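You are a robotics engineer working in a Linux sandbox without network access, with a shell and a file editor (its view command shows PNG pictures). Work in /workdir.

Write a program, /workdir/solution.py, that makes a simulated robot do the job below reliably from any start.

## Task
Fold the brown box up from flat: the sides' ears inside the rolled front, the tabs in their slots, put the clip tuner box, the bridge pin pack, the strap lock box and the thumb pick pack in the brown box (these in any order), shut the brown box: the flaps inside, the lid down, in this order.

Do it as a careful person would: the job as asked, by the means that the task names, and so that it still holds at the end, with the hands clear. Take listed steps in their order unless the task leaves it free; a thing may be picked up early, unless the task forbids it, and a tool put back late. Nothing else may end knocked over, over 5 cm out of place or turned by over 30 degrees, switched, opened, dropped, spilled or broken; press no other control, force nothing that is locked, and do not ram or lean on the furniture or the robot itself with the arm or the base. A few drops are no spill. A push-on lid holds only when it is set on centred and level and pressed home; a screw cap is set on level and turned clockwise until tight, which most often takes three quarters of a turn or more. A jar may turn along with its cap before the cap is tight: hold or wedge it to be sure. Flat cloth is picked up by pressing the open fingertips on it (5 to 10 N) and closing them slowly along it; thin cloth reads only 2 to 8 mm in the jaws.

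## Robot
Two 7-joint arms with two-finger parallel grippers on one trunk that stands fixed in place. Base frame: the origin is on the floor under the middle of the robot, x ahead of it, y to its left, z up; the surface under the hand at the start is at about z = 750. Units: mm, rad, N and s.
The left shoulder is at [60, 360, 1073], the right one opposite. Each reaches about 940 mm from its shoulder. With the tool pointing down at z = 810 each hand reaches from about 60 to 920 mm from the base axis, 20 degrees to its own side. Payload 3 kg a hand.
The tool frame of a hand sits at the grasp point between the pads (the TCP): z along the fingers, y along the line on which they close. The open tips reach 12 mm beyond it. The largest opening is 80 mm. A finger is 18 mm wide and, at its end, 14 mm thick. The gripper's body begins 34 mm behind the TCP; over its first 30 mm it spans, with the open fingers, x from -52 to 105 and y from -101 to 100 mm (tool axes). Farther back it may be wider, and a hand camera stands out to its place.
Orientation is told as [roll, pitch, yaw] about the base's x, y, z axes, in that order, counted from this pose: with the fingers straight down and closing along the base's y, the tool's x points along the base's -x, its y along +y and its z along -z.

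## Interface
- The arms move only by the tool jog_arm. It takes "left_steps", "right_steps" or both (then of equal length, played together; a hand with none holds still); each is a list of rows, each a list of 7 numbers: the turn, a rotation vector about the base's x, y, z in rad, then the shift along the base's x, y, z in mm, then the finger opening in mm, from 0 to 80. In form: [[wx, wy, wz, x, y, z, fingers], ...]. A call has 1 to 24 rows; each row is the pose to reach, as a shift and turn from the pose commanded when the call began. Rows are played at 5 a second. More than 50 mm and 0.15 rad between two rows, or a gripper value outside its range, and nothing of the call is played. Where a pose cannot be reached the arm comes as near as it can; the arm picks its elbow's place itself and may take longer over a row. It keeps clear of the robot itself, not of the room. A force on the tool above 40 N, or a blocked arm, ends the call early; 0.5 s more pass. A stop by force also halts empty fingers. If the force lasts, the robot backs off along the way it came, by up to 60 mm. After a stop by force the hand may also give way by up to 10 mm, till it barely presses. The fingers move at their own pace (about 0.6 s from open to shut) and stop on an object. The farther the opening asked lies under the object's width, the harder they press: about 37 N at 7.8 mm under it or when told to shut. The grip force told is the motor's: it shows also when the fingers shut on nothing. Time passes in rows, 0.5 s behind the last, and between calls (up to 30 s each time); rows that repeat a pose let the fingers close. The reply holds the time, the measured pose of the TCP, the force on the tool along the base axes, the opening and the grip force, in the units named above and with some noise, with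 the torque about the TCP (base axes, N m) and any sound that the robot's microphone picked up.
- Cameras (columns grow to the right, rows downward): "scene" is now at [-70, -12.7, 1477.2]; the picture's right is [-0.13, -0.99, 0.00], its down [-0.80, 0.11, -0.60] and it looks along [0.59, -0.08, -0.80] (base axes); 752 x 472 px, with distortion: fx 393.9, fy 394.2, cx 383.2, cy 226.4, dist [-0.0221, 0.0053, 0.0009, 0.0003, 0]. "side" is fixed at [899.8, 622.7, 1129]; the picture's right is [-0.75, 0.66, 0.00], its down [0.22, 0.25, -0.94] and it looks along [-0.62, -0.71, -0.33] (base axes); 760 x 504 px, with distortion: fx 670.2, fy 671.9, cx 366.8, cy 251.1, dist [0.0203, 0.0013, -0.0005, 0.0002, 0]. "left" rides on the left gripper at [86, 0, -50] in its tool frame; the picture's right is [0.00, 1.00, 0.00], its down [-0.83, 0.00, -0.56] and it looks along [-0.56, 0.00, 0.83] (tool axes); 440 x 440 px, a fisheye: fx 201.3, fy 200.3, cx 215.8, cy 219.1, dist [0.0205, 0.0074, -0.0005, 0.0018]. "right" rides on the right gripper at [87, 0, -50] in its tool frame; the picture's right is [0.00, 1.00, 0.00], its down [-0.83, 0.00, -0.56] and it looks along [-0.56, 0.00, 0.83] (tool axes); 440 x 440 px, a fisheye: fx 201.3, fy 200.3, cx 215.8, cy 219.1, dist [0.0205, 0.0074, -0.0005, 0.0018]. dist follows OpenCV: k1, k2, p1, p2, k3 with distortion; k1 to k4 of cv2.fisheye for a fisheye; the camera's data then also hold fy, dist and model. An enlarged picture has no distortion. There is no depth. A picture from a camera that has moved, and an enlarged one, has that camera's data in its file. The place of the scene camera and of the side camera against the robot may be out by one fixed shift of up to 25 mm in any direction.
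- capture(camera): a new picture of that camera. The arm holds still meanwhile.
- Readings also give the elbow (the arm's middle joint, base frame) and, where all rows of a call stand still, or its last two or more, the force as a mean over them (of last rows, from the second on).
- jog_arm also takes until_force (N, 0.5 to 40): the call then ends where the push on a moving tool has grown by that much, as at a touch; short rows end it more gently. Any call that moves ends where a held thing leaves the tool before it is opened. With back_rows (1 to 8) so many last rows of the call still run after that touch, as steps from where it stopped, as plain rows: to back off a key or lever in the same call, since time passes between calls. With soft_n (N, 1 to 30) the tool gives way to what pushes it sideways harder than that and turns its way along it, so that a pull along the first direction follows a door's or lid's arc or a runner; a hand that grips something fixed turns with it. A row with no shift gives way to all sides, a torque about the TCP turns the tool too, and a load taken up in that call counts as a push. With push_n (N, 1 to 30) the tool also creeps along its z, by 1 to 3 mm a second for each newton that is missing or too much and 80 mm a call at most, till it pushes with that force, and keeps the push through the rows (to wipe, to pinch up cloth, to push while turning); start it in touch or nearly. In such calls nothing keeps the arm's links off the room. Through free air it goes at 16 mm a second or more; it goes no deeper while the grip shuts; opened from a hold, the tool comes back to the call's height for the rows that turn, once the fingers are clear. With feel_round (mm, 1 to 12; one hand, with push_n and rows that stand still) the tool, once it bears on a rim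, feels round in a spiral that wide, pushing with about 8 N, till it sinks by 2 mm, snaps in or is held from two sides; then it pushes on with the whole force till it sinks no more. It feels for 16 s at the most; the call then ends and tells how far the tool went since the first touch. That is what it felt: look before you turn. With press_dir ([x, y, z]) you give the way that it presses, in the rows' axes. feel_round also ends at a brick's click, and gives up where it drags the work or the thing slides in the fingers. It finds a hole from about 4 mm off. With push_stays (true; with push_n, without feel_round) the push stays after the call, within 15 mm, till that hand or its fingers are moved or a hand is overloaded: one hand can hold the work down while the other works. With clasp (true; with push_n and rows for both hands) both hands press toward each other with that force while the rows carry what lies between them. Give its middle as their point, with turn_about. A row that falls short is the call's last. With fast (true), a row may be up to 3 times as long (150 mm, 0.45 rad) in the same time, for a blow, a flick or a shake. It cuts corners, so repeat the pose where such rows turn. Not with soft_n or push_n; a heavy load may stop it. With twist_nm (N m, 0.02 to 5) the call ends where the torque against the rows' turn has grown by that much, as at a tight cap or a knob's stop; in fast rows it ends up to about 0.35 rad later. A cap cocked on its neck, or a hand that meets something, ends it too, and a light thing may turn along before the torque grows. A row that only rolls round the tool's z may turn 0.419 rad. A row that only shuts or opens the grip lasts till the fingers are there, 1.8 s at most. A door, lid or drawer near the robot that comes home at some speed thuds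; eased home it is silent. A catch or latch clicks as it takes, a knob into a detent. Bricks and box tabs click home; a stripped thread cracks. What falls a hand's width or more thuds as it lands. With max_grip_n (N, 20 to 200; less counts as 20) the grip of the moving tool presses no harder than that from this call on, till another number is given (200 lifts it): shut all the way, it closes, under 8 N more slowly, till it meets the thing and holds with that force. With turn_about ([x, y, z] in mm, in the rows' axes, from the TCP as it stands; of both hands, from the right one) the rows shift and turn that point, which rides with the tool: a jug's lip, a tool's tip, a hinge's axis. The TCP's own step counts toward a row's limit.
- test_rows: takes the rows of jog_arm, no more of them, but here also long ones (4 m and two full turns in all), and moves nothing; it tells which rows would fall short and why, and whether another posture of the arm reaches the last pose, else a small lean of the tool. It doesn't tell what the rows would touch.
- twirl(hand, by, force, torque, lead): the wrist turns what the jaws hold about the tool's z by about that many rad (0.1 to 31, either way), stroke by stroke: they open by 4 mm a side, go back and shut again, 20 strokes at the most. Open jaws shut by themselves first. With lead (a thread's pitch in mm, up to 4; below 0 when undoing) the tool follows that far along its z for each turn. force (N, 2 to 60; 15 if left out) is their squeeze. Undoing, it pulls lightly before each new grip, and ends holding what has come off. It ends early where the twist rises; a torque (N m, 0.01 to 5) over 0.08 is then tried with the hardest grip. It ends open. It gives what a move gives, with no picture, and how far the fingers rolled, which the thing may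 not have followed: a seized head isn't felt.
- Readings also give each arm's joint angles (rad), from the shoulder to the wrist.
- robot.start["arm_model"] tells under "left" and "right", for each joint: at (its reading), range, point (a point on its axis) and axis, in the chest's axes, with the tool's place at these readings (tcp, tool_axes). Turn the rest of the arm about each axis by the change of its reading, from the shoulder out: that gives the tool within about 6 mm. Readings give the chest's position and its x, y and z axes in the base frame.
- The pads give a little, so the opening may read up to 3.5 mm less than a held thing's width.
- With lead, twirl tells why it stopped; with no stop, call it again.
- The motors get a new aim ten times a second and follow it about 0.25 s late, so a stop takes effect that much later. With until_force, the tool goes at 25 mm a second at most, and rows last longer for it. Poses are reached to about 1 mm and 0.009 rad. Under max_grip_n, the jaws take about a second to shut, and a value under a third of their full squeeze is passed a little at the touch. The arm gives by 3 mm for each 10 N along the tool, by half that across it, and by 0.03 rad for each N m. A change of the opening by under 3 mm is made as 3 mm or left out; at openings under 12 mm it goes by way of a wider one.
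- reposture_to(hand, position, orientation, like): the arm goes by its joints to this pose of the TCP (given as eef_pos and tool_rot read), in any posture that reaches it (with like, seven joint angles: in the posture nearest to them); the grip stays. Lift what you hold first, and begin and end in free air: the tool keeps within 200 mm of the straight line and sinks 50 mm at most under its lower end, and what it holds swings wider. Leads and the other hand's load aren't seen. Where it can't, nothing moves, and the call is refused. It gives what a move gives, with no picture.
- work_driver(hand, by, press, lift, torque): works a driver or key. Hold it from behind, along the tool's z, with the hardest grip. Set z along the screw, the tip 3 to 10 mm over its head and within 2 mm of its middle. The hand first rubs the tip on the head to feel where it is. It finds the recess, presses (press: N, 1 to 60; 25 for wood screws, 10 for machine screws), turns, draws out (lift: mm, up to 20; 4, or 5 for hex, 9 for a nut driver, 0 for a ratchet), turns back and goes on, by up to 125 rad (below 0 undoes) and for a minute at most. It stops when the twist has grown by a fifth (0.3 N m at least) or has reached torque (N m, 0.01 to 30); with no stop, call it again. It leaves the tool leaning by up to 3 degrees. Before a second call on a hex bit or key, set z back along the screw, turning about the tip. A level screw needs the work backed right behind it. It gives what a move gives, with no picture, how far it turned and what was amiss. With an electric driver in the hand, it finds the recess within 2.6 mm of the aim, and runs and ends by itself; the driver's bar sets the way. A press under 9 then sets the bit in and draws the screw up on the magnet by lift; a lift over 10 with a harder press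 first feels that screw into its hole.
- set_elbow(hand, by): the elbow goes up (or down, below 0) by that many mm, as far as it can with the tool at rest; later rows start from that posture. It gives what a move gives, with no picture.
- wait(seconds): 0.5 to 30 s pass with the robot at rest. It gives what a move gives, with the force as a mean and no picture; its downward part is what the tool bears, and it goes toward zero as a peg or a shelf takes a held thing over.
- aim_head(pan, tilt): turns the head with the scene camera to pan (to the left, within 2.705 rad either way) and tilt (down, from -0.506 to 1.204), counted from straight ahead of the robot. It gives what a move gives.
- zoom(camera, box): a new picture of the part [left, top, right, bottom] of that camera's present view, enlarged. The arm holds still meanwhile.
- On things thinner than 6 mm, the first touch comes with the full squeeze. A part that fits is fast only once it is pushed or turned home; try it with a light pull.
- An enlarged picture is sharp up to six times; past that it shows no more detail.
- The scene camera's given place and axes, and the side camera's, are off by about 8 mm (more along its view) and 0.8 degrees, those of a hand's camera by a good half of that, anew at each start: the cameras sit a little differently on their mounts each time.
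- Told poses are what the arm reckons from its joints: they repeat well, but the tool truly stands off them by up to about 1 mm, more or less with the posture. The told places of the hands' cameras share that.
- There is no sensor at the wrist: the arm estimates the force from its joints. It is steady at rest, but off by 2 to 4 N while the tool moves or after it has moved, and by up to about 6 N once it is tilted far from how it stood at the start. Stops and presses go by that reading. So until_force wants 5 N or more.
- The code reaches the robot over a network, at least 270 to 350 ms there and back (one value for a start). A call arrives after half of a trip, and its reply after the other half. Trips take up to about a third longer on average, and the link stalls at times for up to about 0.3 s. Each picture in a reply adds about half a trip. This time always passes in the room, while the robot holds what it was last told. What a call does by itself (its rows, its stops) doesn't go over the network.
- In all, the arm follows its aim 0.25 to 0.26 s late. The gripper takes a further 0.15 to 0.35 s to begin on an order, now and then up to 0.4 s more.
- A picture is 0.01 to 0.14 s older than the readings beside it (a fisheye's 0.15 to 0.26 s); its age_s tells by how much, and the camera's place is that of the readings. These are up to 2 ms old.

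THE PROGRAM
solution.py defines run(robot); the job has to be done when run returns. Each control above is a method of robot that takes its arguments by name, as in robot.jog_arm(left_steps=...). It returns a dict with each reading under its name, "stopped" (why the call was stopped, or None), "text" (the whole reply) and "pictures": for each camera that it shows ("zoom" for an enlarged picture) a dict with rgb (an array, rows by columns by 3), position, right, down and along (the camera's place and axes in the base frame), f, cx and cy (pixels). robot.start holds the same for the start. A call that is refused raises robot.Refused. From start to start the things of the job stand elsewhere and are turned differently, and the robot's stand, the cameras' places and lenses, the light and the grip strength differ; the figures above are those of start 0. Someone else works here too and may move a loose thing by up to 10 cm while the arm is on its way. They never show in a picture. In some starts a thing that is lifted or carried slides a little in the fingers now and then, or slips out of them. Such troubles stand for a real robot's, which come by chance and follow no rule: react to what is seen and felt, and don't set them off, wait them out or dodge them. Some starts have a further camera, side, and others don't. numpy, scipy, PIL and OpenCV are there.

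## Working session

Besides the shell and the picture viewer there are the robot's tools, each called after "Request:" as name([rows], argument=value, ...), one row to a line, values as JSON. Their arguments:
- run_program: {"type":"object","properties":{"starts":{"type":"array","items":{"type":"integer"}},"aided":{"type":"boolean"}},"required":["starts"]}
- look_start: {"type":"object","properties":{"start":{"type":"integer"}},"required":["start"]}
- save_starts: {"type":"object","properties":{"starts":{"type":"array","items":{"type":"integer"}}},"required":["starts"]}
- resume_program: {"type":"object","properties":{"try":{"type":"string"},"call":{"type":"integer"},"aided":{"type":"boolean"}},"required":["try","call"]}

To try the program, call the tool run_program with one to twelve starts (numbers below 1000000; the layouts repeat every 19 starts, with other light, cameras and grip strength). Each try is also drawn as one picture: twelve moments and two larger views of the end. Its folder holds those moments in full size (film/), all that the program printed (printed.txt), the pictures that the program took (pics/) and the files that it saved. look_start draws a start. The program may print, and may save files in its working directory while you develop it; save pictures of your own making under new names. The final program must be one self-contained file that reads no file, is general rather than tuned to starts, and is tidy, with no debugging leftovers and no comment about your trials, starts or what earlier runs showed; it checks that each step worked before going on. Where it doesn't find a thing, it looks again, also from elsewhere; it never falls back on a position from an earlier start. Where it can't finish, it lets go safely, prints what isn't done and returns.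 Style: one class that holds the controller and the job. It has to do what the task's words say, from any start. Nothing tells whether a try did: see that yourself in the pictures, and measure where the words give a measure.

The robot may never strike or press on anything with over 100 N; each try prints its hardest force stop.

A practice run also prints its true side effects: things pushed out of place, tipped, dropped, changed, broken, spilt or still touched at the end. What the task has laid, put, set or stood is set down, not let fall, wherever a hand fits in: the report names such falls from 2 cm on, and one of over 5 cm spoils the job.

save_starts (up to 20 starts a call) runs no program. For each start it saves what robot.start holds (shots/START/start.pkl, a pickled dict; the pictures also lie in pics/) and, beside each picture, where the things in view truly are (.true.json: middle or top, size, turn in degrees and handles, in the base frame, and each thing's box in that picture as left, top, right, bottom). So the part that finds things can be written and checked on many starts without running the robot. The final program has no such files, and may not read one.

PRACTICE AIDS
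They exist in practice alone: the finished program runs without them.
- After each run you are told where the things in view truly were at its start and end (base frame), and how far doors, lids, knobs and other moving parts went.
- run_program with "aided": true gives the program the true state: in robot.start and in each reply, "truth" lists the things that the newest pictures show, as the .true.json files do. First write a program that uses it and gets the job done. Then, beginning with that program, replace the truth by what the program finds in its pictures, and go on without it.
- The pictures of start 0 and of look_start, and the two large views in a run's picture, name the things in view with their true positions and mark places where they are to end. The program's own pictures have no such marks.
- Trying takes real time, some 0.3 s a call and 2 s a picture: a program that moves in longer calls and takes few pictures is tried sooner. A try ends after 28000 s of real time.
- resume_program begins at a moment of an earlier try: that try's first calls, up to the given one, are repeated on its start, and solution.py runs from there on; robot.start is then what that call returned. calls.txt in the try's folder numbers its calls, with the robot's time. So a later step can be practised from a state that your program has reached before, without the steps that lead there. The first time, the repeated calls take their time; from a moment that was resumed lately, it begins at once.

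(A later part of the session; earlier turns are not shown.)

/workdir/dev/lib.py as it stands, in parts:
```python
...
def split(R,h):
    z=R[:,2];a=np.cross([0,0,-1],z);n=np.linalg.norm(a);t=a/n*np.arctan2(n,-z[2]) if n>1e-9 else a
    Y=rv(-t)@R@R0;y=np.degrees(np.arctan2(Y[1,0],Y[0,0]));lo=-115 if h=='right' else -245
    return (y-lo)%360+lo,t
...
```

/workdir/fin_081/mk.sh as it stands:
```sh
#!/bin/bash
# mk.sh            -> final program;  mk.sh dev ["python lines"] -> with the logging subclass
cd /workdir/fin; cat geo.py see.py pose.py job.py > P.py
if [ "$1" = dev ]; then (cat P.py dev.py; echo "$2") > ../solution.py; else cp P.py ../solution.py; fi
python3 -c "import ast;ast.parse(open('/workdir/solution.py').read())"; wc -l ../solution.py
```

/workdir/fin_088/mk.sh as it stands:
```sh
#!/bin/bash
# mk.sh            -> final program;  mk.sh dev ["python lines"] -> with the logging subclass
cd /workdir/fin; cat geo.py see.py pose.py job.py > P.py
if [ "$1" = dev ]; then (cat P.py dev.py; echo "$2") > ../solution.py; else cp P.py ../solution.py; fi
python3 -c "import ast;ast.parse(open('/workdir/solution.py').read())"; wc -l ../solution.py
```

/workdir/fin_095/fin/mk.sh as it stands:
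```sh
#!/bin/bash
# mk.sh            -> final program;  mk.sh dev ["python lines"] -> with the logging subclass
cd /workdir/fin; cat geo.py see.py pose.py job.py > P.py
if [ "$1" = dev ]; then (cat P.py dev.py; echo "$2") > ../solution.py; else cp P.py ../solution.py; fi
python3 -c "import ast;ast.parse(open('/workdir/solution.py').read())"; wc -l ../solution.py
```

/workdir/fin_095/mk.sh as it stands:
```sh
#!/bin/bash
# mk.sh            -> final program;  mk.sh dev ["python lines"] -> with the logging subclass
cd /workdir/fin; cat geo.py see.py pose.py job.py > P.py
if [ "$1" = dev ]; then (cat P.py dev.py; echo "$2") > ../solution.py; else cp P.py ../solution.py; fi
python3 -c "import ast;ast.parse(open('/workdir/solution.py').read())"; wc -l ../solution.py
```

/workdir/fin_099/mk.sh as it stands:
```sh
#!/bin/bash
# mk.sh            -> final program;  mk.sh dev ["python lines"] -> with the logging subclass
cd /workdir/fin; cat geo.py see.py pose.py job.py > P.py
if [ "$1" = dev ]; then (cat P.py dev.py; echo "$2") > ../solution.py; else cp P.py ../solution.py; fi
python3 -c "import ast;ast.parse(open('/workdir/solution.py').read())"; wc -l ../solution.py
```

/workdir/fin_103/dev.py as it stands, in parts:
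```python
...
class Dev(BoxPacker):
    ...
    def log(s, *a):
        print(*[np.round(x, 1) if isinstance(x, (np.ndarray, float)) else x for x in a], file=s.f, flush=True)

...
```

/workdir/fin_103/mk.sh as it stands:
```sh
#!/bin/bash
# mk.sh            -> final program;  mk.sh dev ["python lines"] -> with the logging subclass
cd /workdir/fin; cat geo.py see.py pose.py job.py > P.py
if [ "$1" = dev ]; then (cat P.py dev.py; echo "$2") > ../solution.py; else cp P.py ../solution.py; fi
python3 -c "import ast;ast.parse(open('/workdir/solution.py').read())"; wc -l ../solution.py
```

View /tmp/v.png

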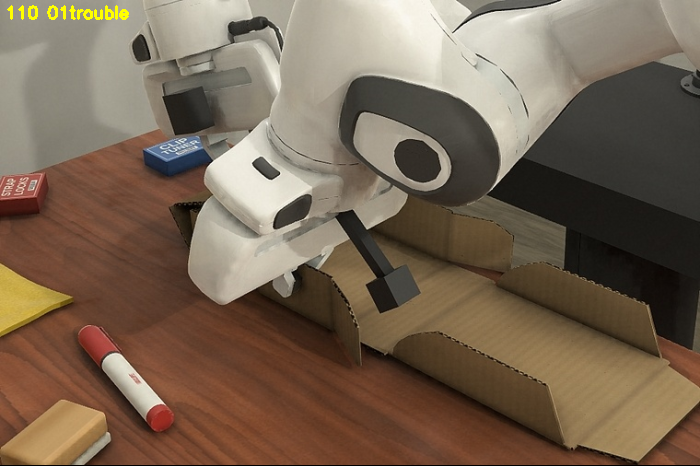

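```bash
cd /workdir/runs && cat > /tmp/tab.py <<'E'
import glob,re,pickle,os,sys
import numpy as np
for d in sorted(glob.glob('09[589]_*')+glob.glob('1*_start*')):
    if not os.path.exists(d+'/log.txt'): continue
    L=open(d+'/log.txt').read().split('\n')
    k=[i for i,l in enumerate(L) if l.startswith('MARK') and 'front 18' in l]
    if not k: continue
    k=k[0];t0=float(L[k].split()[1])
    lk=[l for l in L[:k] if l.startswith('  look')]
    c=[(round(float(l.split()[1])-t0),l.count('click')) for l in L[k:] if 'click' in l][:3]
    nx=[l for l in L[k:] if l.startswith('  look')]
    g=lambda l,p:' '.join(re.findall(p,l))
    sides=[l for l in lk if ' fs=' in l][-1];ears=[l for l in lk if 'ffe=' in l][-1]
    print(d[:3],d.split('start')[1].rjust(3),g(lk[-1],r'at\(\S+|err\S+|fr=\S+'),g(sides,r'[fn]s=\S+'),g(ears,r'[fn]fe=\S+'),c,g(nx[0],r'(?:to|in)=\S+') if nx else '')
E
python3 /tmp/tab.py; ls 103_start110; cat 103_start110/printed.txt | tail -3
```

```text
095  15 at(109,-57,3.6) err(1.5,-1.1,-0.5) fr=18/17 fs=80/81 ns=79 ffe=84/79 nfe=83/82 [(38, 2)] to=90/86 in=90/93
095  23 at(169,-85,2.8) err(1.5,0.7,-0.2) fr=18/17 fs=81/81 ns=81 ffe=83/80 nfe=84/83 [(33, 2)] to=90/89 in=90/90
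095  27 at(104,-110,2.4) err(0.2,-0.1,0.4) fr=18/17 fs=81/81 ns=79 ffe=84/79 nfe=83/84 [(49, 2)] to=90/84 in=90/95
095  30 at(157,-116,3.5) err(1.3,1.1,0.3) fr=17/17 fs=80/81 ns=81 ffe=83/79 nfe=84/84 [(36, 2)] to=90/82 in=90/97
095  35 at(103,-36,-0.1) err(0.6,-0.1,0.5) fr=17/17 fs=82/83 ns=80 ffe=83/80 nfe=84/82 [(33, 2)] to=90/88 in=90/91
095  36 at(169,-44,2.2) err(2.4,-0.3,0.2) fr=18/17 fs=81/81 ns=84 ffe=83/80 nfe=84/82 [(35, 2)] to=90/89 in=90/90
095  40 at(159,-105,2.8) err(0.1,0.2,-0.1) fr=18/17 fs=81/80 ns=80 ffe=83/79 nfe=83/83 [(37, 2)] to=90/87 in=90/92
095  43 at(172,-52,2.7) err(1.3,0.1,-0.6) fr=18/17 fs=82/81 ns=81 ffe=83/80 nfe=83/83 [(35, 2)] to=90/89 in=90/90
095  51 at(154,-101,2.5) err(0.6,0.3,-0.6) fr=18/17 fs=81/80 ns=80 ffe=83/79 nfe=83/83 [(37, 2)] to=90/88 in=90/91
098  57 at(146,-118,4.2) err(-0.3,1.4,0.0) fr=18/17 fs=78/79 ns=82 ffe=83/79 nfe=84/83 [(37, 2)] to=90/86 in=90/93
098  58 at(96,-81,-0.4) err(0.5,0.9,-0.7) fr=16/17 fs=78/78 ns=79 ffe=83/79 nfe=84/83 [(119, 2)] to=51/71 in=64/107
098  60 at(158,-105,3.2) err(0.6,0.5,0.2) fr=18/17 fs=80/81 ns=81 ffe=84/80 nfe=84/82 [(34, 2)] to=90/86 in=90/93
098  61 at(179,-87,2.4) err(1.4,-0.2,0.1) fr=18/17 fs=82/81 ns=81 ffe=70/80 nfe=72/82 [(37, 2)] to=90/89 in=90/90
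098  63 at(151,-30,4.8) err(-1.3,1.9,0.5) fr=16/18 fs=80/81 ns=82 ffe=84/79 nfe=84/85 [(33, 2)] to=90/85 in=90/94
098  64 at(164,-37,2.7) err(1.6,-3.3,0.4) fr=20/17 fs=81 ns=81 ffe=84/79 nfe=84/83 [(36, 2)] to=90/89 in=90/90
098  68 at(154,-140,4.3) err(1.5,0.6,0.1) fr=17/17 fs=81/80 ns=82 ffe=83/79 nfe=84/83 [(32, 2)] to=90/89 in=90/90
098  71 at(163,-81,3.8) err(-0.0,-0.4,-0.2) fr=18/17 fs=81/81 ns=81 ffe=83/80 nfe=84/83 [(51, 2)] to=90/82 in=90/98
098  75 at(165,-89,2.1) err(1.4,0.7,0.0) fr=18/17 fs=81 ns=81 ffe=83/80 nfe=83/82 [(35, 2)] to=90/90 in=90/90
099  66 at(110,-53,3.4) err(0.5,0.5,0.3) fr=18/16 fs=81/81 ns=80 ffe=83/78 nfe=84/83 [(37, 2)] to=90/87 in=90/92
099  69 at(165,-78,3.3) err(1.0,0.5,0.1) fr=18/17 fs=80/81 ns=81 ffe=83/80 nfe=83/83 [(41, 2)] to=90/89 in=90/90
099  81 at(170,-43,1.9) err(1.2,-0.3,-0.3) fr=19/17 fs=81/81 ns=82 ffe=83/80 nfe=84/82 [(34, 2)] to=90/90 in=90/90
099  84 at(108,-108,3.3) err(0.2,0.2,0.4) fr=18/17 fs=81/81 ns=79 ffe=83/79 nfe=84/83 [(33, 2)] to=90/89 in=90/90
099  86 at(171,-80,4.4) err(0.8,0.0,0.4) fr=18/17 fs=80 ns=82 ffe=83/79 nfe=84/84 [(39, 2)] to=90/89 in=90/90
099  88 at(154,-79,4.2) err(-0.6,0.4,0.2) fr=20/16 fs=77/83 ns=83 ffe=84/80 nfe=83/89 [(31, 2)] to=90/89 in=90/90
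099  89 at(158,-98,2.6) err(1.7,-0.5,0.4) fr=18/17 fs=81/80 ns=81 ffe=83/79 nfe=84/82 [(41, 2)] to=90/89 in=90/90
099  91 at(110,-56,3.6) err(1.5,0.3,0.3) fr=18/17 fs=81/81 ns=82 ffe=83/80 nfe=84/82 [(46, 2)] to=90/89 in=90/90
099  92 at(106,-40,-0.3) err(1.5,-0.1,0.5) fr=17/17 fs=81/81 ns=80 ffe=84/80 nfe=85/83 [(32, 2)] to=90/86 in=90/93
099  93 at(167,-55,2.5) err(-0.1,-0.6,-0.5) fr=18/17 fs=81/81 ns=81 ffe=83/79 nfe=84/83 [(33, 2)] to=90/90 in=90/90
103 100 at(163,-43,3.3) err(0.6,0.4,0.1) fr=17/17 fs=81/81 ns=81 ffe=83/79 nfe=84/83 [(35, 2)] to=90/89 in=90/90
103 104 at(105,-53,1.3) err(1.3,-0.9,0.1) fr=18/17 fs=81/80 ns=79 ffe=83/80 nfe=84/83 [(38, 2)] to=90/86 in=90/93
103 105 at(166,-43,5.6) err(-0.8,2.4,0.6) fr=14/17 fs=81/81 ns=84 ffe=83/80 nfe=83/82 [(37, 2)] to=90/90 in=90/90
103 106 at(151,-121,2.9) err(0.1,-3.6,-0.2) fr=19/17 fs=81/81 ns=81 ffe=83/79 nfe=83/83 [(35, 2)] to=90/88 in=90/92
103 108 at(157,-105,2.7) err(0.7,-0.8,-0.3) fr=18/17 fs=81/81 ns=82 ffe=83/79 nfe=83/82 [(34, 2)] to=90/90 in=90/89
103 110 at(103,-53,2.5) err(0.1,0.1,0.3) fr=18/17 fs=80/81 ns=79 ffe=83/78 nfe=83/83 [(113, 2)] to=49/39 in=62/69
103 112 at(163,-46,1.4) err(0.2,-2.6,0.2) fr=20/18 fs=82/81 ns=80 ffe=83/79 nfe=84/83 [(32, 2)] to=90/89 in=90/90
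103 113 at(164,-93,2.4) err(0.6,-2.2,0.2) fr=19/18 fs=81 ns=81 ffe=82/80 nfe=84/82 [(32, 2)] to=90/90 in=90/89
103  95 at(157,-119,3.4) err(1.4,0.1,0.2) fr=18/17 fs=80/80 ns=81 ffe=84/79 nfe=83/84 [(33, 2)] to=90/89 in=90/90
103  97 at(162,-113,4.4) err(2.3,-0.8,0.4) fr=18/17 fs=81/80 ns=81 ffe=82/80 nfe=84/81 [(34, 2)] to=90/90 in=90/90
103  99 at(164,-89,3.1) err(0.3,-0.9,0.1) fr=18/17 fs=81/81 ns=82 ffe=83/79 nfe=84/84 [(33, 2)] to=90/90 in=90/90
calls.txt
film
film.png
log.txt
looks.pkl
pics
printed.txt
solution.py
state.pkl
v_01trouble.jpg
v_02flap.jpg
v_03end.jpg
Trouble while trying to roll the front in: stopped in row 11 (right hand): the force on the tool passed its limit at 43 N (the readings are from after the stop); the commanded pose is now the measured one
```

```bash
cd /workdir/fin && ./mk.sh dev "Dev.STOP='roll'; Dev.SHOTS=('roll_front','latch','press')
Dev.shot.__defaults__=((0,-80,35),100)"
```

```text
1741 ../solution.py
```

Request:
run_program(starts=[34,53,72,46,65,20,39,77,49,33,31,47], aided=true)

```text
start 34: the program ran to its end; ended at 418 s after 194 calls; force stops 0; side effects: none; picture: runs/105_start34/film.png
truly, at the start (base frame, mm): brown box middle [527.0, -47.0, 751.0], turned 13.0 degrees; clip tuner box middle [432.0, -263.0, 759.0], turned -83.0 degrees; brown box inside top [527.0, -46.0, 753.0], turned 13.0 degrees; bridge pin pack middle [434.0, 388.0, 758.0], turned 17.0 degrees; strap lock box middle [591.0, -343.0, 759.0], turned -127.0 degrees; thumb pick pack middle [574.0, 342.0, 758.0], turned -75.0 degrees; brown box inner wall middle [566.0, -216.0, 751.0], turned to 0.0 degrees (shut 90.0, open 0.0); brown box wall top middle [560.0, -189.0, 751.0], turned to -0.0 degrees (shut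 90.0, open 0.0); brown box front wall middle [553.0, -161.0, 751.0], turned to -0.0 degrees (shut 90.0, open 0.0); cross screwdriver middle [695.0, 270.0, 765.0], turned -97.0 degrees; brown box left front ear middle [462.0, -183.0, 751.0], turned to -0.0 degrees (shut 90.0, open 0.0); brown box right lid wing middle [558.0, 197.0, 751.0], turned to 0.0 degrees (shut 90.0, open 0.0); brown box right front ear middle [645.0, -141.0, 751.0], turned to -0.0 degrees (shut 90.0, open 0.0); largest hex key middle [777.0, 280.0, 765.0], turned to -0.0 degrees (shut 0.0, open 180.0); second hex key middle [783.0, 286.0, 765.0], turned to -0.0 degrees (shut 0.0, open 180.0); third hex key middle [787.0, 291.0, 765.0], turned to -0.0 degrees (shut 0.0, open 180.0)
truly, at the end (base frame, mm): brown box middle [473.0, -41.0, 751.0], turned 4.0 degrees; clip tuner box middle [433.0, -306.0, 759.0], turned 179.0 degrees; brown box inside top [472.0, -39.0, 753.0], turned 4.0 degrees; bridge pin pack middle [434.0, 388.0, 758.0], turned 17.0 degrees; strap lock box middle [591.0, -343.0, 759.0], turned -127.0 degrees; thumb pick pack middle [574.0, 342.0, 758.0], turned -75.0 degrees; brown box wall top middle [479.0, -129.0, 802.0], turned to 88.8 degrees (shut 90.0, open 0.0); brown box front wall middle [479.0, -133.0, 777.0], turned to 89.4 degrees (shut 90.0, open 0.0); brown box right front ear middle [519.0, -126.0, 777.0], turned to 89.6 degrees (shut 90.0, open 0.0); brown box inner wall middle [479.0, -125.0, 777.0], turned to 90.4 degrees (shut 90.0, open 0.0); brown box left front ear middle [439.0, -132.0, 777.0], turned to 89.6 degrees (shut 90.0, open 0.0); brown box lid flap middle [448.0, 293.0, 753.0], turned to 0.3 degrees (shut 90.0, open 0.0); brown box right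 lid wing middle [520.0, 195.0, 773.0], turned to 89.7 degrees (shut 90.0, open 0.0); brown box lid middle [456.0, 187.0, 753.0], turned to -1.9 degrees (shut 90.0, open 0.0); brown box right side middle [542.0, -36.0, 777.0], turned to 89.1 degrees (shut 90.0, open 0.0); cross screwdriver middle [695.0, 270.0, 765.0], turned -97.0 degrees
truly, parts that move: brown box inner wall turns from 90 (shut) to 0 (open) degrees: 0 at the start, 0 to 109.4 on the way, 90.4 at the end; brown box wall top turns from 90 (shut) to 0 (open) degrees: -0 at the start, -0 to 98.1 on the way, 88.8 at the end; brown box front wall turns from 90 (shut) to 0 (open) degrees: -0 at the start, -0.1 to 90.6 on the way, 89.4 at the end; brown box left front ear turns from 90 (shut) to 0 (open) degrees: -0 at the start, -62.6 to 154.3 on the way, 89.6 at the end; brown box right lid wing turns from 90 (shut) to 0 (open) degrees: 0 at the start, 0 to 170.9 on the way, 89.7 at the end; brown box right front ear turns from 90 (shut) to 0 (open) degrees: -0 at the start, -51.4 to 90.4 on the way, 89.6 at the end; largest hex key turns from 0 (shut) to 180 (open) degrees: -0 at the start, -0 to -0 on the way, -0 at the end; second hex key turns from 0 (shut) to 180 (open) degrees: -0 at the start, -0 to -0 on the way, -0 at the end

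start 53: the program ran to its end; ended at 434 s after 205 calls; force stops 0; side effects: none; picture: runs/105_start53/film.png
truly, at the start (base frame, mm): brown box middle [527.0, -47.0, 751.0], turned 13.0 degrees; clip tuner box middle [432.0, -263.0, 759.0], turned -83.0 degrees; brown box inside top [527.0, -46.0, 753.0], turned 13.0 degrees; bridge pin pack middle [434.0, 388.0, 758.0], turned 17.0 degrees; strap lock box middle [591.0, -343.0, 759.0], turned -127.0 degrees; thumb pick pack middle [574.0, 342.0, 758.0], turned -75.0 degrees; brown box lid middle [477.0, 175.0, 751.0], turned to 0.0 degrees (shut 90.0, open 0.0); brown box inner wall middle [566.0, -216.0, 751.0], turned to 0.0 degrees (shut 90.0, open 0.0); brown box wall top middle [560.0, -189.0, 751.0], turned to -0.0 degrees (shut 90.0, open 0.0); brown box right lid wing middle [558.0, 197.0, 751.0], turned to 0.0 degrees (shut 90.0, open 0.0); brown box front wall middle [553.0, -161.0, 751.0], turned to -0.0 degrees (shut 90.0, open 0.0); brown box left lid wing middle [394.0, 160.0, 751.0], turned to 0.0 degrees (shut 90.0, open 0.0); brown box lid flap middle [453.0, 279.0, 751.0], turned to 0.0 degrees (shut 90.0, open 0.0); brown box left front ear middle [462.0, -183.0, 751.0], turned to -0.0 degrees (shut 90.0, open 0.0); brown box back wall middle [501.0, 66.0, 751.0], turned to -0.0 degrees (shut 90.0, open 0.0); brown box right front ear middle [645.0, -141.0, 751.0], turned to -0.0 degrees (shut 90.0, open 0.0)
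truly, at the end (base frame, mm): brown box middle [461.0, -38.0, 751.0], turned 2.0 degrees; clip tuner box middle [432.0, -306.0, 759.0], turned 179.0 degrees; brown box inside top [461.0, -36.0, 753.0], turned 2.0 degrees; bridge pin pack middle [434.0, 388.0, 758.0], turned 17.0 degrees; strap lock box middle [591.0, -343.0, 759.0], turned -127.0 degrees; thumb pick pack middle [574.0, 342.0, 758.0], turned -75.0 degrees; brown box wall top middle [464.0, -127.0, 802.0], turned to 87.8 degrees (shut 90.0, open 0.0); brown box right front ear middle [504.0, -125.0, 777.0], turned to 89.6 degrees (shut 90.0, open 0.0); brown box front wall middle [464.0, -130.0, 777.0], turned to 89.4 degrees (shut 90.0, open 0.0); brown box inner wall middle [464.0, -123.0, 777.0], turned to 91.4 degrees (shut 90.0, open 0.0); brown box lid flap middle [452.0, 297.0, 752.0], turned to 0.3 degrees (shut 90.0, open 0.0); brown box left front ear middle [424.0, -128.0, 777.0], turned to 89.6 degrees (shut 90.0, open 0.0); brown box right lid wing middle [519.0, 195.0, 772.0], turned to 90.0 degrees (shut 90.0, open 0.0); brown box lid middle [455.0, 190.0, 752.0], turned to -2.0 degrees (shut 90.0, open 0.0); brown box right side middle [531.0, -36.0, 777.0], turned to 89.1 degrees (shut 90.0, open 0.0); brown box left lid wing middle [390.0, 192.0, 772.0], turned to 88.1 degrees (shut 90.0, open 0.0)
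truly, parts that move: brown box lid turns from 90 (shut) to 0 (open) degrees: 0 at the start, -2.6 to 7.5 on the way, -2 at the end; brown box inner wall turns from 90 (shut) to 0 (open) degrees: 0 at the start, 0 to 104.1 on the way, 91.4 at the end; brown box wall top turns from 90 (shut) to 0 (open) degrees: -0 at the start, -0 to 96.4 on the way, 87.8 at the end; brown box right lid wing turns from 90 (shut) to 0 (open) degrees: 0 at the start, 0 to 171.5 on the way, 90 at the end; brown box front wall turns from 90 (shut) to 0 (open) degrees: -0 at the start, -0.1 to 90.5 on the way, 89.4 at the end; brown box left lid wing turns from 90 (shut) to 0 (open) degrees: 0 at the start, -0.4 to 162.1 on the way, 88.1 at the end; brown box lid flap turns from 90 (shut) to 0 (open) degrees: 0 at the start, 0 to 0.3 on the way, 0.3 at the end; brown box left front ear turns from 90 (shut) to 0 (open) degrees: -0 at the start, -57.8 to 154.1 on the way, 89.6 at the end

start 72: the program ran to its end; ended at 442 s after 204 calls; force stops 0; side effects: none; picture: runs/105_start72/film.png
truly, at the start (base frame, mm): brown box middle [527.0, -47.0, 751.0], turned 13.0 degrees; clip tuner box middle [432.0, -263.0, 759.0], turned -83.0 degrees; brown box inside top [527.0, -46.0, 753.0], turned 13.0 degrees; bridge pin pack middle [434.0, 388.0, 758.0], turned 17.0 degrees; strap lock box middle [591.0, -343.0, 759.0], turned -127.0 degrees; thumb pick pack middle [574.0, 342.0, 758.0], turned -75.0 degrees; cross screwdriver middle [695.0, 270.0, 765.0], turned -97.0 degrees; brown box right lid wing middle [558.0, 197.0, 751.0], turned to 0.0 degrees (shut 90.0, open 0.0); brown box lid flap middle [453.0, 279.0, 751.0], turned to 0.0 degrees (shut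 90.0, open 0.0); largest hex key middle [777.0, 280.0, 765.0], turned to -0.0 degrees (shut 0.0, open 180.0); brown box lid middle [477.0, 175.0, 751.0], turned to 0.0 degrees (shut 90.0, open 0.0); second hex key middle [783.0, 286.0, 765.0], turned to -0.0 degrees (shut 0.0, open 180.0); third hex key middle [787.0, 291.0, 765.0], turned to -0.0 degrees (shut 0.0, open 180.0); smallest hex key middle [791.0, 297.0, 765.0], turned to -0.0 degrees (shut 0.0, open 180.0); folding hex key set middle [785.0, 280.0, 761.0], turned -78.0 degrees; brown box inner wall middle [566.0, -216.0, 751.0], turned to 0.0 degrees (shut 90.0, open 0.0)
truly, at the end (base frame, mm): brown box middle [471.0, -40.0, 751.0], turned 3.0 degrees; clip tuner box middle [412.0, -344.0, 759.0], turned -85.0 degrees; brown box inside top [471.0, -39.0, 753.0], turned 3.0 degrees; bridge pin pack middle [434.0, 388.0, 758.0], turned 17.0 degrees; strap lock box middle [591.0, -343.0, 759.0], turned -127.0 degrees; thumb pick pack middle [574.0, 342.0, 758.0], turned -75.0 degrees; brown box wall top middle [475.0, -129.0, 802.0], turned to 87.3 degrees (shut 90.0, open 0.0); brown box right front ear middle [515.0, -127.0, 777.0], turned to 89.6 degrees (shut 90.0, open 0.0); brown box front wall middle [475.0, -132.0, 777.0], turned to 89.4 degrees (shut 90.0, open 0.0); brown box inner wall middle [475.0, -125.0, 777.0], turned to 91.8 degrees (shut 90.0, open 0.0); brown box lid flap middle [455.0, 294.0, 752.0], turned to 0.3 degrees (shut 90.0, open 0.0); brown box left front ear middle [435.0, -131.0, 777.0], turned to 89.6 degrees (shut 90.0, open 0.0); brown box right lid wing middle [524.0, 194.0, 772.0], turned to 90.0 degrees (shut 90.0, open 0.0); brown box lid middle [460.0, 188.0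, 753.0], turned to -2.3 degrees (shut 90.0, open 0.0); brown box right side middle [540.0, -37.0, 777.0], turned to 89.1 degrees (shut 90.0, open 0.0); brown box left lid wing middle [396.0, 188.0, 772.0], turned to 91.0 degrees (shut 90.0, open 0.0)
truly, parts that move: brown box right lid wing turns from 90 (shut) to 0 (open) degrees: 0 at the start, -0.1 to 168.5 on the way, 90 at the end; brown box lid flap turns from 90 (shut) to 0 (open) degrees: 0 at the start, 0 to 0.3 on the way, 0.3 at the end; largest hex key turns from 0 (shut) to 180 (open) degrees: -0 at the start, -0 to -0 on the way, -0 at the end; brown box lid turns from 90 (shut) to 0 (open) degrees: 0 at the start, -3.6 to 7.4 on the way, -2.3 at the end; second hex key turns from 0 (shut) to 180 (open) degrees: -0 at the start, -0 to -0 on the way, -0 at the end; third hex key turns from 0 (shut) to 180 (open) degrees: -0 at the start, -0 to -0 on the way, -0 at the end; smallest hex key turns from 0 (shut) to 180 (open) degrees: -0 at the start, -0 to -0 on the way, -0 at the end; brown box inner wall turns from 90 (shut) to 0 (open) degrees: 0 at the start, 0 to 109.1 on the way, 91.8 at the end
Trouble while trying to clear the way: the clip tuner box has moved

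start 46: the program ran to its end; ended at 399 s after 193 calls; force stops 0; side effects: none; picture: runs/105_start46/film.png
truly, at the start (base frame, mm): brown box middle [485.0, -165.0, 751.0], turned 6.0 degrees; clip tuner box middle [469.0, -442.0, 759.0], turned -82.0 degrees; brown box inside top [485.0, -163.0, 753.0], turned 6.0 degrees; bridge pin pack middle [438.0, 317.0, 758.0], turned 7.0 degrees; strap lock box middle [546.0, -430.0, 759.0], turned -75.0 degrees; thumb pick pack middle [619.0, 248.0, 758.0], turned -78.0 degrees; cross screwdriver middle [695.0, 170.0, 765.0], turned -97.0 degrees; largest hex key middle [776.0, 181.0, 765.0], turned to -0.0 degrees (shut 0.0, open 180.0); second hex key middle [782.0, 186.0, 765.0], turned to -0.0 degrees (shut 0.0, open 180.0); third hex key middle [787.0, 192.0, 765.0], turned to -0.0 degrees (shut 0.0, open 180.0); brown box inner wall middle [504.0, -337.0, 751.0], turned to 0.0 degrees (shut 90.0, open 0.0); folding hex key set middle [785.0, 180.0, 761.0], turned -78.0 degrees; smallest hex key middle [791.0, 198.0, 765.0], turned to -0.0 degrees (shut 0.0, open 180.0); felt polishing block middle [780.0, 20.0, 763.0], turned -18.0 degrees; brown box wall top middle [501.0, -309.0, 751.0], turned to -0.0 degrees (shut 90.0, open 0.0); brown box front wall middle [498.0, -281.0, 751.0], turned to -0.0 degrees (shut 90.0, open 0.0)
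truly, at the end (base frame, mm): brown box middle [475.0, -89.0, 751.0], turned 1.0 degrees; clip tuner box middle [469.0, -442.0, 759.0], turned -82.0 degrees; brown box inside top [475.0, -87.0, 753.0], turned 1.0 degrees; bridge pin pack middle [438.0, 317.0, 758.0], turned 7.0 degrees; strap lock box middle [546.0, -430.0, 759.0], turned -75.0 degrees; thumb pick pack middle [619.0, 248.0, 758.0], turned -78.0 degrees; brown box wall top middle [477.0, -178.0, 802.0], turned to 87.4 degrees (shut 90.0, open 0.0); brown box right front ear middle [517.0, -177.0, 777.0], turned to 89.6 degrees (shut 90.0, open 0.0); brown box front wall middle [477.0, -181.0, 777.0], turned to 89.4 degrees (shut 90.0, open 0.0); brown box inner wall middle [477.0, -174.0, 777.0], turned to 91.8 degrees (shut 90.0, open 0.0); brown box lid flap middle [467.0, 246.0, 752.0], turned to 0.2 degrees (shut 90.0, open 0.0); brown box left front ear middle [436.0, -178.0, 777.0], turned to 89.6 degrees (shut 90.0, open 0.0); brown box right lid wing middle [534.0, 144.0, 772.0], turned to 89.9 degrees (shut 90.0, open 0.0); brown box lid middle [470.0, 139.0, 752.0], turned to -1.8 degrees (shut 90.0, open 0.0); brown box right side middle [544.0, -88.0, 777.0], turned to 89.1 degrees (shut 90.0, open 0.0); brown box left lid wing middle [405.0, 141.0, 772.0], turned to 88.8 degrees (shut 90.0, open 0.0)
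truly, parts that move: largest hex key turns from 0 (shut) to 180 (open) degrees: -0 at the start, -0 to -0 on the way, -0 at the end; second hex key turns from 0 (shut) to 180 (open) degrees: -0 at the start, -0 to -0 on the way, -0 at the end; third hex key turns from 0 (shut) to 180 (open) degrees: -0 at the start, -0 to -0 on the way, -0 at the end; brown box inner wall turns from 90 (shut) to 0 (open) degrees: 0 at the start, 0 to 109.3 on the way, 91.8 at the end; smallest hex key turns from 0 (shut) to 180 (open) degrees: -0 at the start, -0 to -0 on the way, -0 at the end; brown box wall top turns from 90 (shut) to 0 (open) degrees: -0 at the start, -0 to 97.8 on the way, 87.4 at the end; brown box front wall turns from 90 (shut) to 0 (open) degrees: -0 at the start, -0.1 to 90.5 on the way, 89.4 at the end; brown box right lid wing turns from 90 (shut) to 0 (open) degrees: 0 at the start, -0.1 to 169.2 on the way, 89.9 at the end

start 65: the program ran to its end; ended at 401 s after 195 calls; force stops 0; side effects: none; picture: runs/105_start65/film.png
truly, at the start (base frame, mm): brown box middle [485.0, -165.0, 751.0], turned 6.0 degrees; clip tuner box middle [469.0, -442.0, 759.0], turned -82.0 degrees; brown box inside top [485.0, -164.0, 753.0], turned 6.0 degrees; bridge pin pack middle [438.0, 317.0, 758.0], turned 7.0 degrees; strap lock box middle [546.0, -430.0, 759.0], turned -75.0 degrees; thumb pick pack middle [619.0, 248.0, 758.0], turned -78.0 degrees; brown box left front ear middle [405.0, -292.0, 751.0], turned to -0.0 degrees (shut 90.0, open 0.0); brown box left lid wing middle [376.0, 56.0, 751.0], turned to 0.0 degrees (shut 90.0, open 0.0); brown box lid middle [460.0, 62.0, 751.0], turned to 0.0 degrees (shut 90.0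, open 0.0); brown box inner wall middle [504.0, -337.0, 751.0], turned to 0.0 degrees (shut 90.0, open 0.0); brown box wall top middle [501.0, -310.0, 751.0], turned to -0.0 degrees (shut 90.0, open 0.0); brown box front wall middle [498.0, -281.0, 751.0], turned to -0.0 degrees (shut 90.0, open 0.0); brown box lid flap middle [448.0, 168.0, 751.0], turned to 0.0 degrees (shut 90.0, open 0.0); brown box left back ear middle [379.0, -60.0, 751.0], turned to 0.0 degrees (shut 90.0, open 0.0); brown box back wall middle [472.0, -49.0, 751.0], turned to -0.0 degrees (shut 90.0, open 0.0); brown box right lid wing middle [543.0, 74.0, 751.0], turned to 0.0 degrees (shut 90.0, open 0.0)
truly, at the end (base frame, mm): brown box middle [475.0, -90.0, 751.0], turned 3.0 degrees; clip tuner box middle [469.0, -442.0, 759.0], turned -82.0 degrees; brown box inside top [475.0, -88.0, 753.0], turned 3.0 degrees; bridge pin pack middle [438.0, 317.0, 758.0], turned 7.0 degrees; strap lock box middle [546.0, -430.0, 759.0], turned -75.0 degrees; thumb pick pack middle [619.0, 248.0, 758.0], turned -78.0 degrees; brown box wall top middle [480.0, -178.0, 802.0], turned to 89.0 degrees (shut 90.0, open 0.0); brown box right front ear middle [520.0, -176.0, 777.0], turned to 89.6 degrees (shut 90.0, open 0.0); brown box front wall middle [481.0, -182.0, 777.0], turned to 89.4 degrees (shut 90.0, open 0.0); brown box inner wall middle [480.0, -175.0, 777.0], turned to 90.2 degrees (shut 90.0, open 0.0); brown box lid flap middle [455.0, 244.0, 753.0], turned to 0.3 degrees (shut 90.0, open 0.0); brown box left front ear middle [440.0, -181.0, 777.0], turned to 89.6 degrees (shut 90.0, open 0.0); brown box right lid wing middle [526.0, 145.0, 772.0], turned to 89.9 degrees (shut 90.0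, open 0.0); brown box lid middle [462.0, 138.0, 753.0], turned to -1.9 degrees (shut 90.0, open 0.0); brown box right side middle [544.0, -86.0, 777.0], turned to 89.1 degrees (shut 90.0, open 0.0); brown box left lid wing middle [397.0, 137.0, 772.0], turned to 90.1 degrees (shut 90.0, open 0.0)
truly, parts that move: brown box left front ear turns from 90 (shut) to 0 (open) degrees: -0 at the start, -61.8 to 153.3 on the way, 89.6 at the end; brown box left lid wing turns from 90 (shut) to 0 (open) degrees: 0 at the start, -0.2 to 167.5 on the way, 90.1 at the end; brown box lid turns from 90 (shut) to 0 (open) degrees: 0 at the start, -2.6 to 8.4 on the way, -1.9 at the end; brown box inner wall turns from 90 (shut) to 0 (open) degrees: 0 at the start, 0 to 106.1 on the way, 90.2 at the end; brown box wall top turns from 90 (shut) to 0 (open) degrees: -0 at the start, -0 to 97.5 on the way, 89 at the end; brown box front wall turns from 90 (shut) to 0 (open) degrees: -0 at the start, -0.1 to 90.5 on the way, 89.4 at the end; brown box lid flap turns from 90 (shut) to 0 (open) degrees: 0 at the start, 0 to 0.3 on the way, 0.3 at the end; brown box left back ear turns from 90 (shut) to 0 (open) degrees: 0 at the start, -61.7 to 8.6 on the way, -28.8 at the end

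start 20: the program ran to its end; ended at 379 s after 190 calls; force stops 0; side effects: none; picture: runs/105_start20/film.png
truly, at the start (base frame, mm): brown box middle [479.0, -80.0, 751.0], turned -3.0 degrees; clip tuner box middle [502.0, -350.0, 759.0], turned -58.0 degrees; brown box inside top [479.0, -78.0, 753.0], turned -3.0 degrees; bridge pin pack middle [468.0, 353.0, 758.0], turned -96.0 degrees; strap lock box middle [630.0, -351.0, 759.0], turned -79.0 degrees; thumb pick pack middle [622.0, 331.0, 758.0], turned -98.0 degrees; brown box right lid wing middle [575.0, 147.0, 751.0], turned to 0.0 degrees (shut 90.0, open 0.0); brown box lid middle [490.0, 148.0, 751.0], turned to 0.0 degrees (shut 90.0, open 0.0); brown box lid flap middle [496.0, 255.0, 751.0], turned to 0.0 degrees (shut 90.0, open 0.0); cross screwdriver middle [695.0, 220.0, 765.0], turned -97.0 degrees; brown box right front ear middle [567.0, -202.0, 751.0], turned to -0.0 degrees (shut 90.0, open 0.0); brown box right back ear middle [579.0, 31.0, 751.0], turned to 0.0 degrees (shut 90.0, open 0.0); brown box back wall middle [485.0, 37.0, 751.0], turned to -0.0 degrees (shut 90.0, open 0.0); brown box left lid wing middle [407.0, 156.0, 751.0], turned to 0.0 degrees (shut 90.0, open 0.0); brown box inner wall middle [470.0, -253.0, 751.0], turned to 0.0 degrees (shut 90.0, open 0.0); brown box wall top middle [472.0, -225.0, 751.0], turned to -0.0 degrees (shut 90.0, open 0.0)
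truly, at the end (base frame, mm): brown box middle [475.0, -69.0, 751.0], turned 2.0 degrees; clip tuner box middle [502.0, -350.0, 759.0], turned -58.0 degrees; brown box inside top [475.0, -67.0, 753.0], turned 2.0 degrees; bridge pin pack middle [468.0, 353.0, 758.0], turned -96.0 degrees; strap lock box middle [630.0, -351.0, 759.0], turned -79.0 degrees; thumb pick pack middle [622.0, 331.0, 758.0], turned -98.0 degrees; brown box wall top middle [479.0, -158.0, 802.0], turned to 89.2 degrees (shut 90.0, open 0.0); brown box right front ear middle [519.0, -156.0, 777.0], turned to 89.6 degrees (shut 90.0, open 0.0); brown box front wall middle [479.0, -161.0, 777.0], turned to 89.4 degrees (shut 90.0, open 0.0); brown box inner wall middle [478.0, -154.0, 777.0], turned to 89.9 degrees (shut 90.0, open 0.0); brown box lid flap middle [463.0, 266.0, 752.0], turned to 0.2 degrees (shut 90.0, open 0.0); brown box left front ear middle [439.0, -159.0, 777.0], turned to 89.6 degrees (shut 90.0, open 0.0); brown box right lid wing middle [531.0, 165.0, 772.0], turned to 89.7 degrees (shut 90.0, open 0.0); brown box lid middle [467.0, 159.0, 753.0], turned to -2.0 degrees (shut 90.0, open 0.0); brown box right side middle [545.0, -67.0, 777.0], turned to 89.2 degrees (shut 90.0, open 0.0); brown box left lid wing middle [401.0, 160.0, 772.0], turned to 87.7 degrees (shut 90.0, open 0.0)
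truly, parts that move: brown box right lid wing turns from 90 (shut) to 0 (open) degrees: 0 at the start, -0.1 to 171.4 on the way, 89.7 at the end; brown box lid turns from 90 (shut) to 0 (open) degrees: 0 at the start, -2 to 7.9 on the way, -2 at the end; brown box lid flap turns from 90 (shut) to 0 (open) degrees: 0 at the start, 0 to 0.2 on the way, 0.2 at the end; brown box right front ear turns from 90 (shut) to 0 (open) degrees: -0 at the start, -55.7 to 89.8 on the way, 89.6 at the end; brown box right back ear turns from 90 (shut) to 0 (open) degrees: 0 at the start, -55.6 to 3.1 on the way, -24.6 at the end; brown box back wall turns from 90 (shut) to 0 (open) degrees: -0 at the start, -0 to 19.2 on the way, 1.7 at the end; brown box left lid wing turns from 90 (shut) to 0 (open) degrees: 0 at the start, -0.2 to 161.3 on the way, 87.7 at the end; brown box inner wall turns from 90 (shut) to 0 (open) degrees: 0 at the start, 0 to 105.3 on the way, 89.9 at the end

start 39: the program ran to its end; ended at 389 s after 194 calls; force stops 0; side effects: none; picture: runs/105_start39/film.png
truly, at the start (base frame, mm): brown box middle [479.0, -80.0, 751.0], turned -3.0 degrees; clip tuner box middle [502.0, -350.0, 759.0], turned -58.0 degrees; brown box inside top [479.0, -78.0, 753.0], turned -3.0 degrees; bridge pin pack middle [468.0, 353.0, 758.0], turned -96.0 degrees; strap lock box middle [630.0, -351.0, 759.0], turned -79.0 degrees; thumb pick pack middle [622.0, 331.0, 758.0], turned -98.0 degrees; cross screwdriver middle [695.0, 220.0, 765.0], turned -97.0 degrees; brown box right lid wing middle [575.0, 147.0, 751.0], turned to 0.0 degrees (shut 90.0, open 0.0); brown box lid flap middle [496.0, 255.0, 751.0], turned to 0.0 degrees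 (shut 90.0, open 0.0); brown box lid middle [490.0, 148.0, 751.0], turned to 0.0 degrees (shut 90.0, open 0.0); largest hex key middle [777.0, 230.0, 765.0], turned to -0.0 degrees (shut 0.0, open 180.0); second hex key middle [783.0, 236.0, 765.0], turned to -0.0 degrees (shut 0.0, open 180.0); third hex key middle [787.0, 241.0, 765.0], turned to -0.0 degrees (shut 0.0, open 180.0); smallest hex key middle [791.0, 247.0, 765.0], turned to -0.0 degrees (shut 0.0, open 180.0); folding hex key set middle [785.0, 230.0, 761.0], turned -78.0 degrees; brown box right back ear middle [579.0, 31.0, 751.0], turned to 0.0 degrees (shut 90.0, open 0.0)
truly, at the end (base frame, mm): brown box middle [470.0, -66.0, 751.0], turned 3.0 degrees; clip tuner box middle [502.0, -350.0, 759.0], turned -58.0 degrees; brown box inside top [470.0, -64.0, 753.0], turned 3.0 degrees; bridge pin pack middle [468.0, 353.0, 758.0], turned -96.0 degrees; strap lock box middle [630.0, -351.0, 759.0], turned -79.0 degrees; thumb pick pack middle [622.0, 331.0, 758.0], turned -98.0 degrees; brown box wall top middle [474.0, -154.0, 802.0], turned to 85.5 degrees (shut 90.0, open 0.0); brown box right front ear middle [515.0, -152.0, 777.0], turned to 89.6 degrees (shut 90.0, open 0.0); brown box front wall middle [475.0, -158.0, 777.0], turned to 89.4 degrees (shut 90.0, open 0.0); brown box inner wall middle [474.0, -150.0, 777.0], turned to 93.7 degrees (shut 90.0, open 0.0); brown box lid flap middle [455.0, 269.0, 752.0], turned to 0.3 degrees (shut 90.0, open 0.0); brown box left front ear middle [434.0, -156.0, 777.0], turned to 89.6 degrees (shut 90.0, open 0.0); brown box right lid wing middle [524.0, 169.0, 772.0], turned to 90.0 degrees (shut 90.0, open 0.0); brown box lid middle [460.0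, 162.0, 752.0], turned to -2.0 degrees (shut 90.0, open 0.0); brown box right side middle [540.0, -63.0, 777.0], turned to 89.0 degrees (shut 90.0, open 0.0); brown box left lid wing middle [395.0, 163.0, 772.0], turned to 89.1 degrees (shut 90.0, open 0.0)
truly, parts that move: brown box right lid wing turns from 90 (shut) to 0 (open) degrees: 0 at the start, -0.1 to 170 on the way, 90 at the end; brown box lid flap turns from 90 (shut) to 0 (open) degrees: 0 at the start, 0 to 0.3 on the way, 0.3 at the end; brown box lid turns from 90 (shut) to 0 (open) degrees: 0 at the start, -2 to 8.2 on the way, -2 at the end; largest hex key turns from 0 (shut) to 180 (open) degrees: -0 at the start, -0 to -0 on the way, -0 at the end; second hex key turns from 0 (shut) to 180 (open) degrees: -0 at the start, -0 to -0 on the way, -0 at the end; third hex key turns from 0 (shut) to 180 (open) degrees: -0 at the start, -0 to -0 on the way, -0 at the end; smallest hex key turns from 0 (shut) to 180 (open) degrees: -0 at the start, -0 to -0 on the way, -0 at the end; brown box right back ear turns from 90 (shut) to 0 (open) degrees: 0 at the start, -56.2 to 3.3 on the way, -24.8 at the end

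start 77: the program ran to its end; ended at 361 s after 175 calls; force stops 0; side effects: none; picture: runs/105_start77/film.png
truly, at the start (base frame, mm): brown box middle [479.0, -80.0, 751.0], turned -3.0 degrees; clip tuner box middle [502.0, -350.0, 759.0], turned -58.0 degrees; brown box inside top [479.0, -78.0, 753.0], turned -3.0 degrees; bridge pin pack middle [468.0, 353.0, 758.0], turned -96.0 degrees; strap lock box middle [630.0, -351.0, 759.0], turned -79.0 degrees; thumb pick pack middle [622.0, 331.0, 758.0], turned -98.0 degrees; brown box right front ear middle [567.0, -202.0, 751.0], turned to -0.0 degrees (shut 90.0, open 0.0); brown box wall top middle [472.0, -225.0, 751.0], turned to -0.0 degrees (shut 90.0, open 0.0); brown box front wall middle [473.0, -197.0, 751.0], turned to -0.0 degrees (shut 90.0, open 0.0); brown box inner wall middle [470.0, -253.0, 751.0], turned to 0.0 degrees (shut 90.0, open 0.0); brown box right side middle [573.0, -85.0, 751.0], turned to -0.0 degrees (shut 90.0, open 0.0); brown box lid flap middle [496.0, 255.0, 751.0], turned to 0.0 degrees (shut 90.0, open 0.0); brown box left front ear middle [379.0, -193.0, 751.0], turned to -0.0 degrees (shut 90.0, open 0.0); brown box right lid wing middle [575.0, 147.0, 751.0], turned to 0.0 degrees (shut 90.0, open 0.0); brown box lid middle [490.0, 148.0, 751.0], turned to 0.0 degrees (shut 90.0, open 0.0); cross screwdriver middle [695.0, 220.0, 765.0], turned -97.0 degrees
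truly, at the end (base frame, mm): brown box middle [473.0, -68.0, 751.0], turned 3.0 degrees; clip tuner box middle [502.0, -350.0, 759.0], turned -58.0 degrees; brown box inside top [473.0, -66.0, 753.0], turned 3.0 degrees; bridge pin pack middle [468.0, 353.0, 758.0], turned -96.0 degrees; strap lock box middle [630.0, -351.0, 759.0], turned -79.0 degrees; thumb pick pack middle [622.0, 331.0, 758.0], turned -98.0 degrees; brown box wall top middle [477.0, -156.0, 802.0], turned to 89.8 degrees (shut 90.0, open 0.0); brown box right front ear middle [517.0, -154.0, 777.0], turned to 89.6 degrees (shut 90.0, open 0.0); brown box front wall middle [478.0, -160.0, 777.0], turned to 89.4 degrees (shut 90.0, open 0.0); brown box inner wall middle [477.0, -153.0, 777.0], turned to 89.4 degrees (shut 90.0, open 0.0); brown box lid flap middle [458.0, 267.0, 754.0], turned to 0.3 degrees (shut 90.0, open 0.0); brown box left front ear middle [437.0, -158.0, 777.0], turned to 89.6 degrees (shut 90.0, open 0.0); brown box right lid wing middle [527.0, 166.0, 773.0], turned to 89.9 degrees (shut 90.0, open 0.0); brown box lid middle [463.0, 160.0, 754.0], turned to -2.0 degrees (shut 90.0, open 0.0); brown box right side middle [543.0, -65.0, 777.0], turned to 89.2 degrees (shut 90.0, open 0.0); brown box left lid wing middle [398.0, 160.0, 773.0], turned to 87.6 degrees (shut 90.0, open 0.0)
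truly, parts that move: brown box right front ear turns from 90 (shut) to 0 (open) degrees: -0 at the start, -51.9 to 90 on the way, 89.6 at the end; brown box wall top turns from 90 (shut) to 0 (open) degrees: -0 at the start, -0 to 97.6 on the way, 89.8 at the end; brown box front wall turns from 90 (shut) to 0 (open) degrees: -0 at the start, -0.1 to 90.5 on the way, 89.4 at the end; brown box inner wall turns from 90 (shut) to 0 (open) degrees: 0 at the start, 0 to 108.2 on the way, 89.4 at the end; brown box right side turns from 90 (shut) to 0 (open) degrees: -0 at the start, -0 to 153.5 on the way, 89.2 at the end; brown box lid flap turns from 90 (shut) to 0 (open) degrees: 0 at the start, 0 to 0.3 on the way, 0.3 at the end; brown box left front ear turns from 90 (shut) to 0 (open) degrees: -0 at the start, -59.8 to 153.4 on the way, 89.6 at the end; brown box right lid wing turns from 90 (shut) to 0 (open) degrees: 0 at the start, -0.1 to 169.7 on the way, 89.9 at the end

start 49: the program ran to its end; ended at 275 s after 127 calls; force stops 0; side effects: none; picture: runs/105_start49/film.png
truly, at the start (base frame, mm): brown box middle [483.0, -132.0, 751.0], turned -11.0 degrees; clip tuner box middle [414.0, -395.0, 759.0], turned -79.0 degrees; brown box inside top [483.0, -130.0, 753.0], turned -11.0 degrees; bridge pin pack middle [387.0, 321.0, 758.0], turned -129.0 degrees; strap lock box middle [546.0, -351.0, 759.0], turned -97.0 degrees; thumb pick pack middle [489.0, 282.0, 758.0], turned -132.0 degrees; cross screwdriver middle [645.0, 220.0, 765.0], turned -97.0 degrees; brown box lid flap middle [546.0, 197.0, 751.0], turned to 0.0 degrees (shut 90.0, open 0.0); largest hex key middle [726.0, 231.0, 765.0], turned to -0.0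 degrees (shut 0.0, open 180.0); second hex key middle [732.0, 236.0, 765.0], turned to -0.0 degrees (shut 0.0, open 180.0); third hex key middle [737.0, 242.0, 765.0], turned to -0.0 degrees (shut 0.0, open 180.0); smallest hex key middle [741.0, 248.0, 765.0], turned to -0.0 degrees (shut 0.0, open 180.0); folding hex key set middle [735.0, 230.0, 761.0], turned -78.0 degrees; brown box right lid wing middle [609.0, 80.0, 751.0], turned to -0.0 degrees (shut 90.0, open 0.0); brown box lid middle [526.0, 92.0, 751.0], turned to -0.0 degrees (shut 90.0, open 0.0); felt polishing block middle [730.0, 70.0, 763.0], turned -18.0 degrees
truly, at the end (base frame, mm): brown box middle [479.0, -164.0, 752.0], turned -10.0 degrees; clip tuner box middle [686.0, -177.0, 761.0], turned -146.0 degrees; brown box inside top [479.0, -162.0, 753.0], turned -10.0 degrees; bridge pin pack middle [387.0, 321.0, 758.0], turned -129.0 degrees; strap lock box middle [554.0, -372.0, 759.0], turned -147.0 degrees; thumb pick pack middle [489.0, 282.0, 758.0], turned -132.0 degrees; marker pen middle [635.0, -60.0, 759.0], turned -99.0 degrees; brown box right back ear middle [592.0, -67.0, 752.0], turned to 0.0 degrees (shut 90.0, open 0.0); brown box inner wall middle [447.0, -334.0, 751.0], turned to 0.0 degrees (shut 90.0, open 0.0); felt oiling block middle [712.0, -20.0, 763.0], turned 18.0 degrees; brown box wall top middle [452.0, -307.0, 751.0], turned to 0.0 degrees (shut 90.0, open 0.0); brown box right side middle [571.0, -181.0, 752.0], turned to 0.0 degrees (shut 90.0, open 0.0); brown box front wall middle [457.0, -279.0, 751.0], turned to 0.0 degrees (shut 90.0, open 0.0); brown box left front ear middle [365.0, -262.0, 752.0], turned to 0.0 degrees (shut 90.0, open 0.0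); brown box right lid wing middle [603.0, 48.0, 752.0], turned to -0.0 degrees (shut 90.0, open 0.0); brown box back wall middle [500.0, -49.0, 752.0], turned to -0.0 degrees (shut 90.0, open 0.0)
truly, parts that move: brown box lid flap turns from 90 (shut) to 0 (open) degrees: 0 at the start, -0.1 to 0 on the way, -0.1 at the end; largest hex key turns from 0 (shut) to 180 (open) degrees: -0 at the start, -0 to -0 on the way, -0 at the end; second hex key turns from 0 (shut) to 180 (open) degrees: -0 at the start, -0 to -0 on the way, -0 at the end; third hex key turns from 0 (shut) to 180 (open) degrees: -0 at the start, -0 to -0 on the way, -0 at the end; smallest hex key turns from 0 (shut) to 180 (open) degrees: -0 at the start, -0 to -0 on the way, -0 at the end; brown box right lid wing turns from 90 (shut) to 0 (open) degrees: -0 at the start, -0 to -0 on the way, -0 at the end; brown box lid turns from 90 (shut) to 0 (open) degrees: -0 at the start, -0 to -0 on the way, 0 at the end; brown box right front ear turns from 90 (shut) to 0 (open) degrees: 0 at the start, 0 to 0 on the way, 0 at the end
Trouble while trying to bring the blank to the bench's edge: row 3 steps farther than a row can; nothing moved
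Trouble while trying to bring the blank to the bench's edge: row 3 steps farther than a row can; nothing moved
Trouble while trying to bring the blank to the bench's edge: row 3 steps farther than a row can; nothing moved
Trouble while trying to bring the blank to the bench's edge: row 3 steps farther than a row can; nothing moved
Trouble while trying to bring the blank to the bench's edge: row 3 steps farther than a row can; nothing moved
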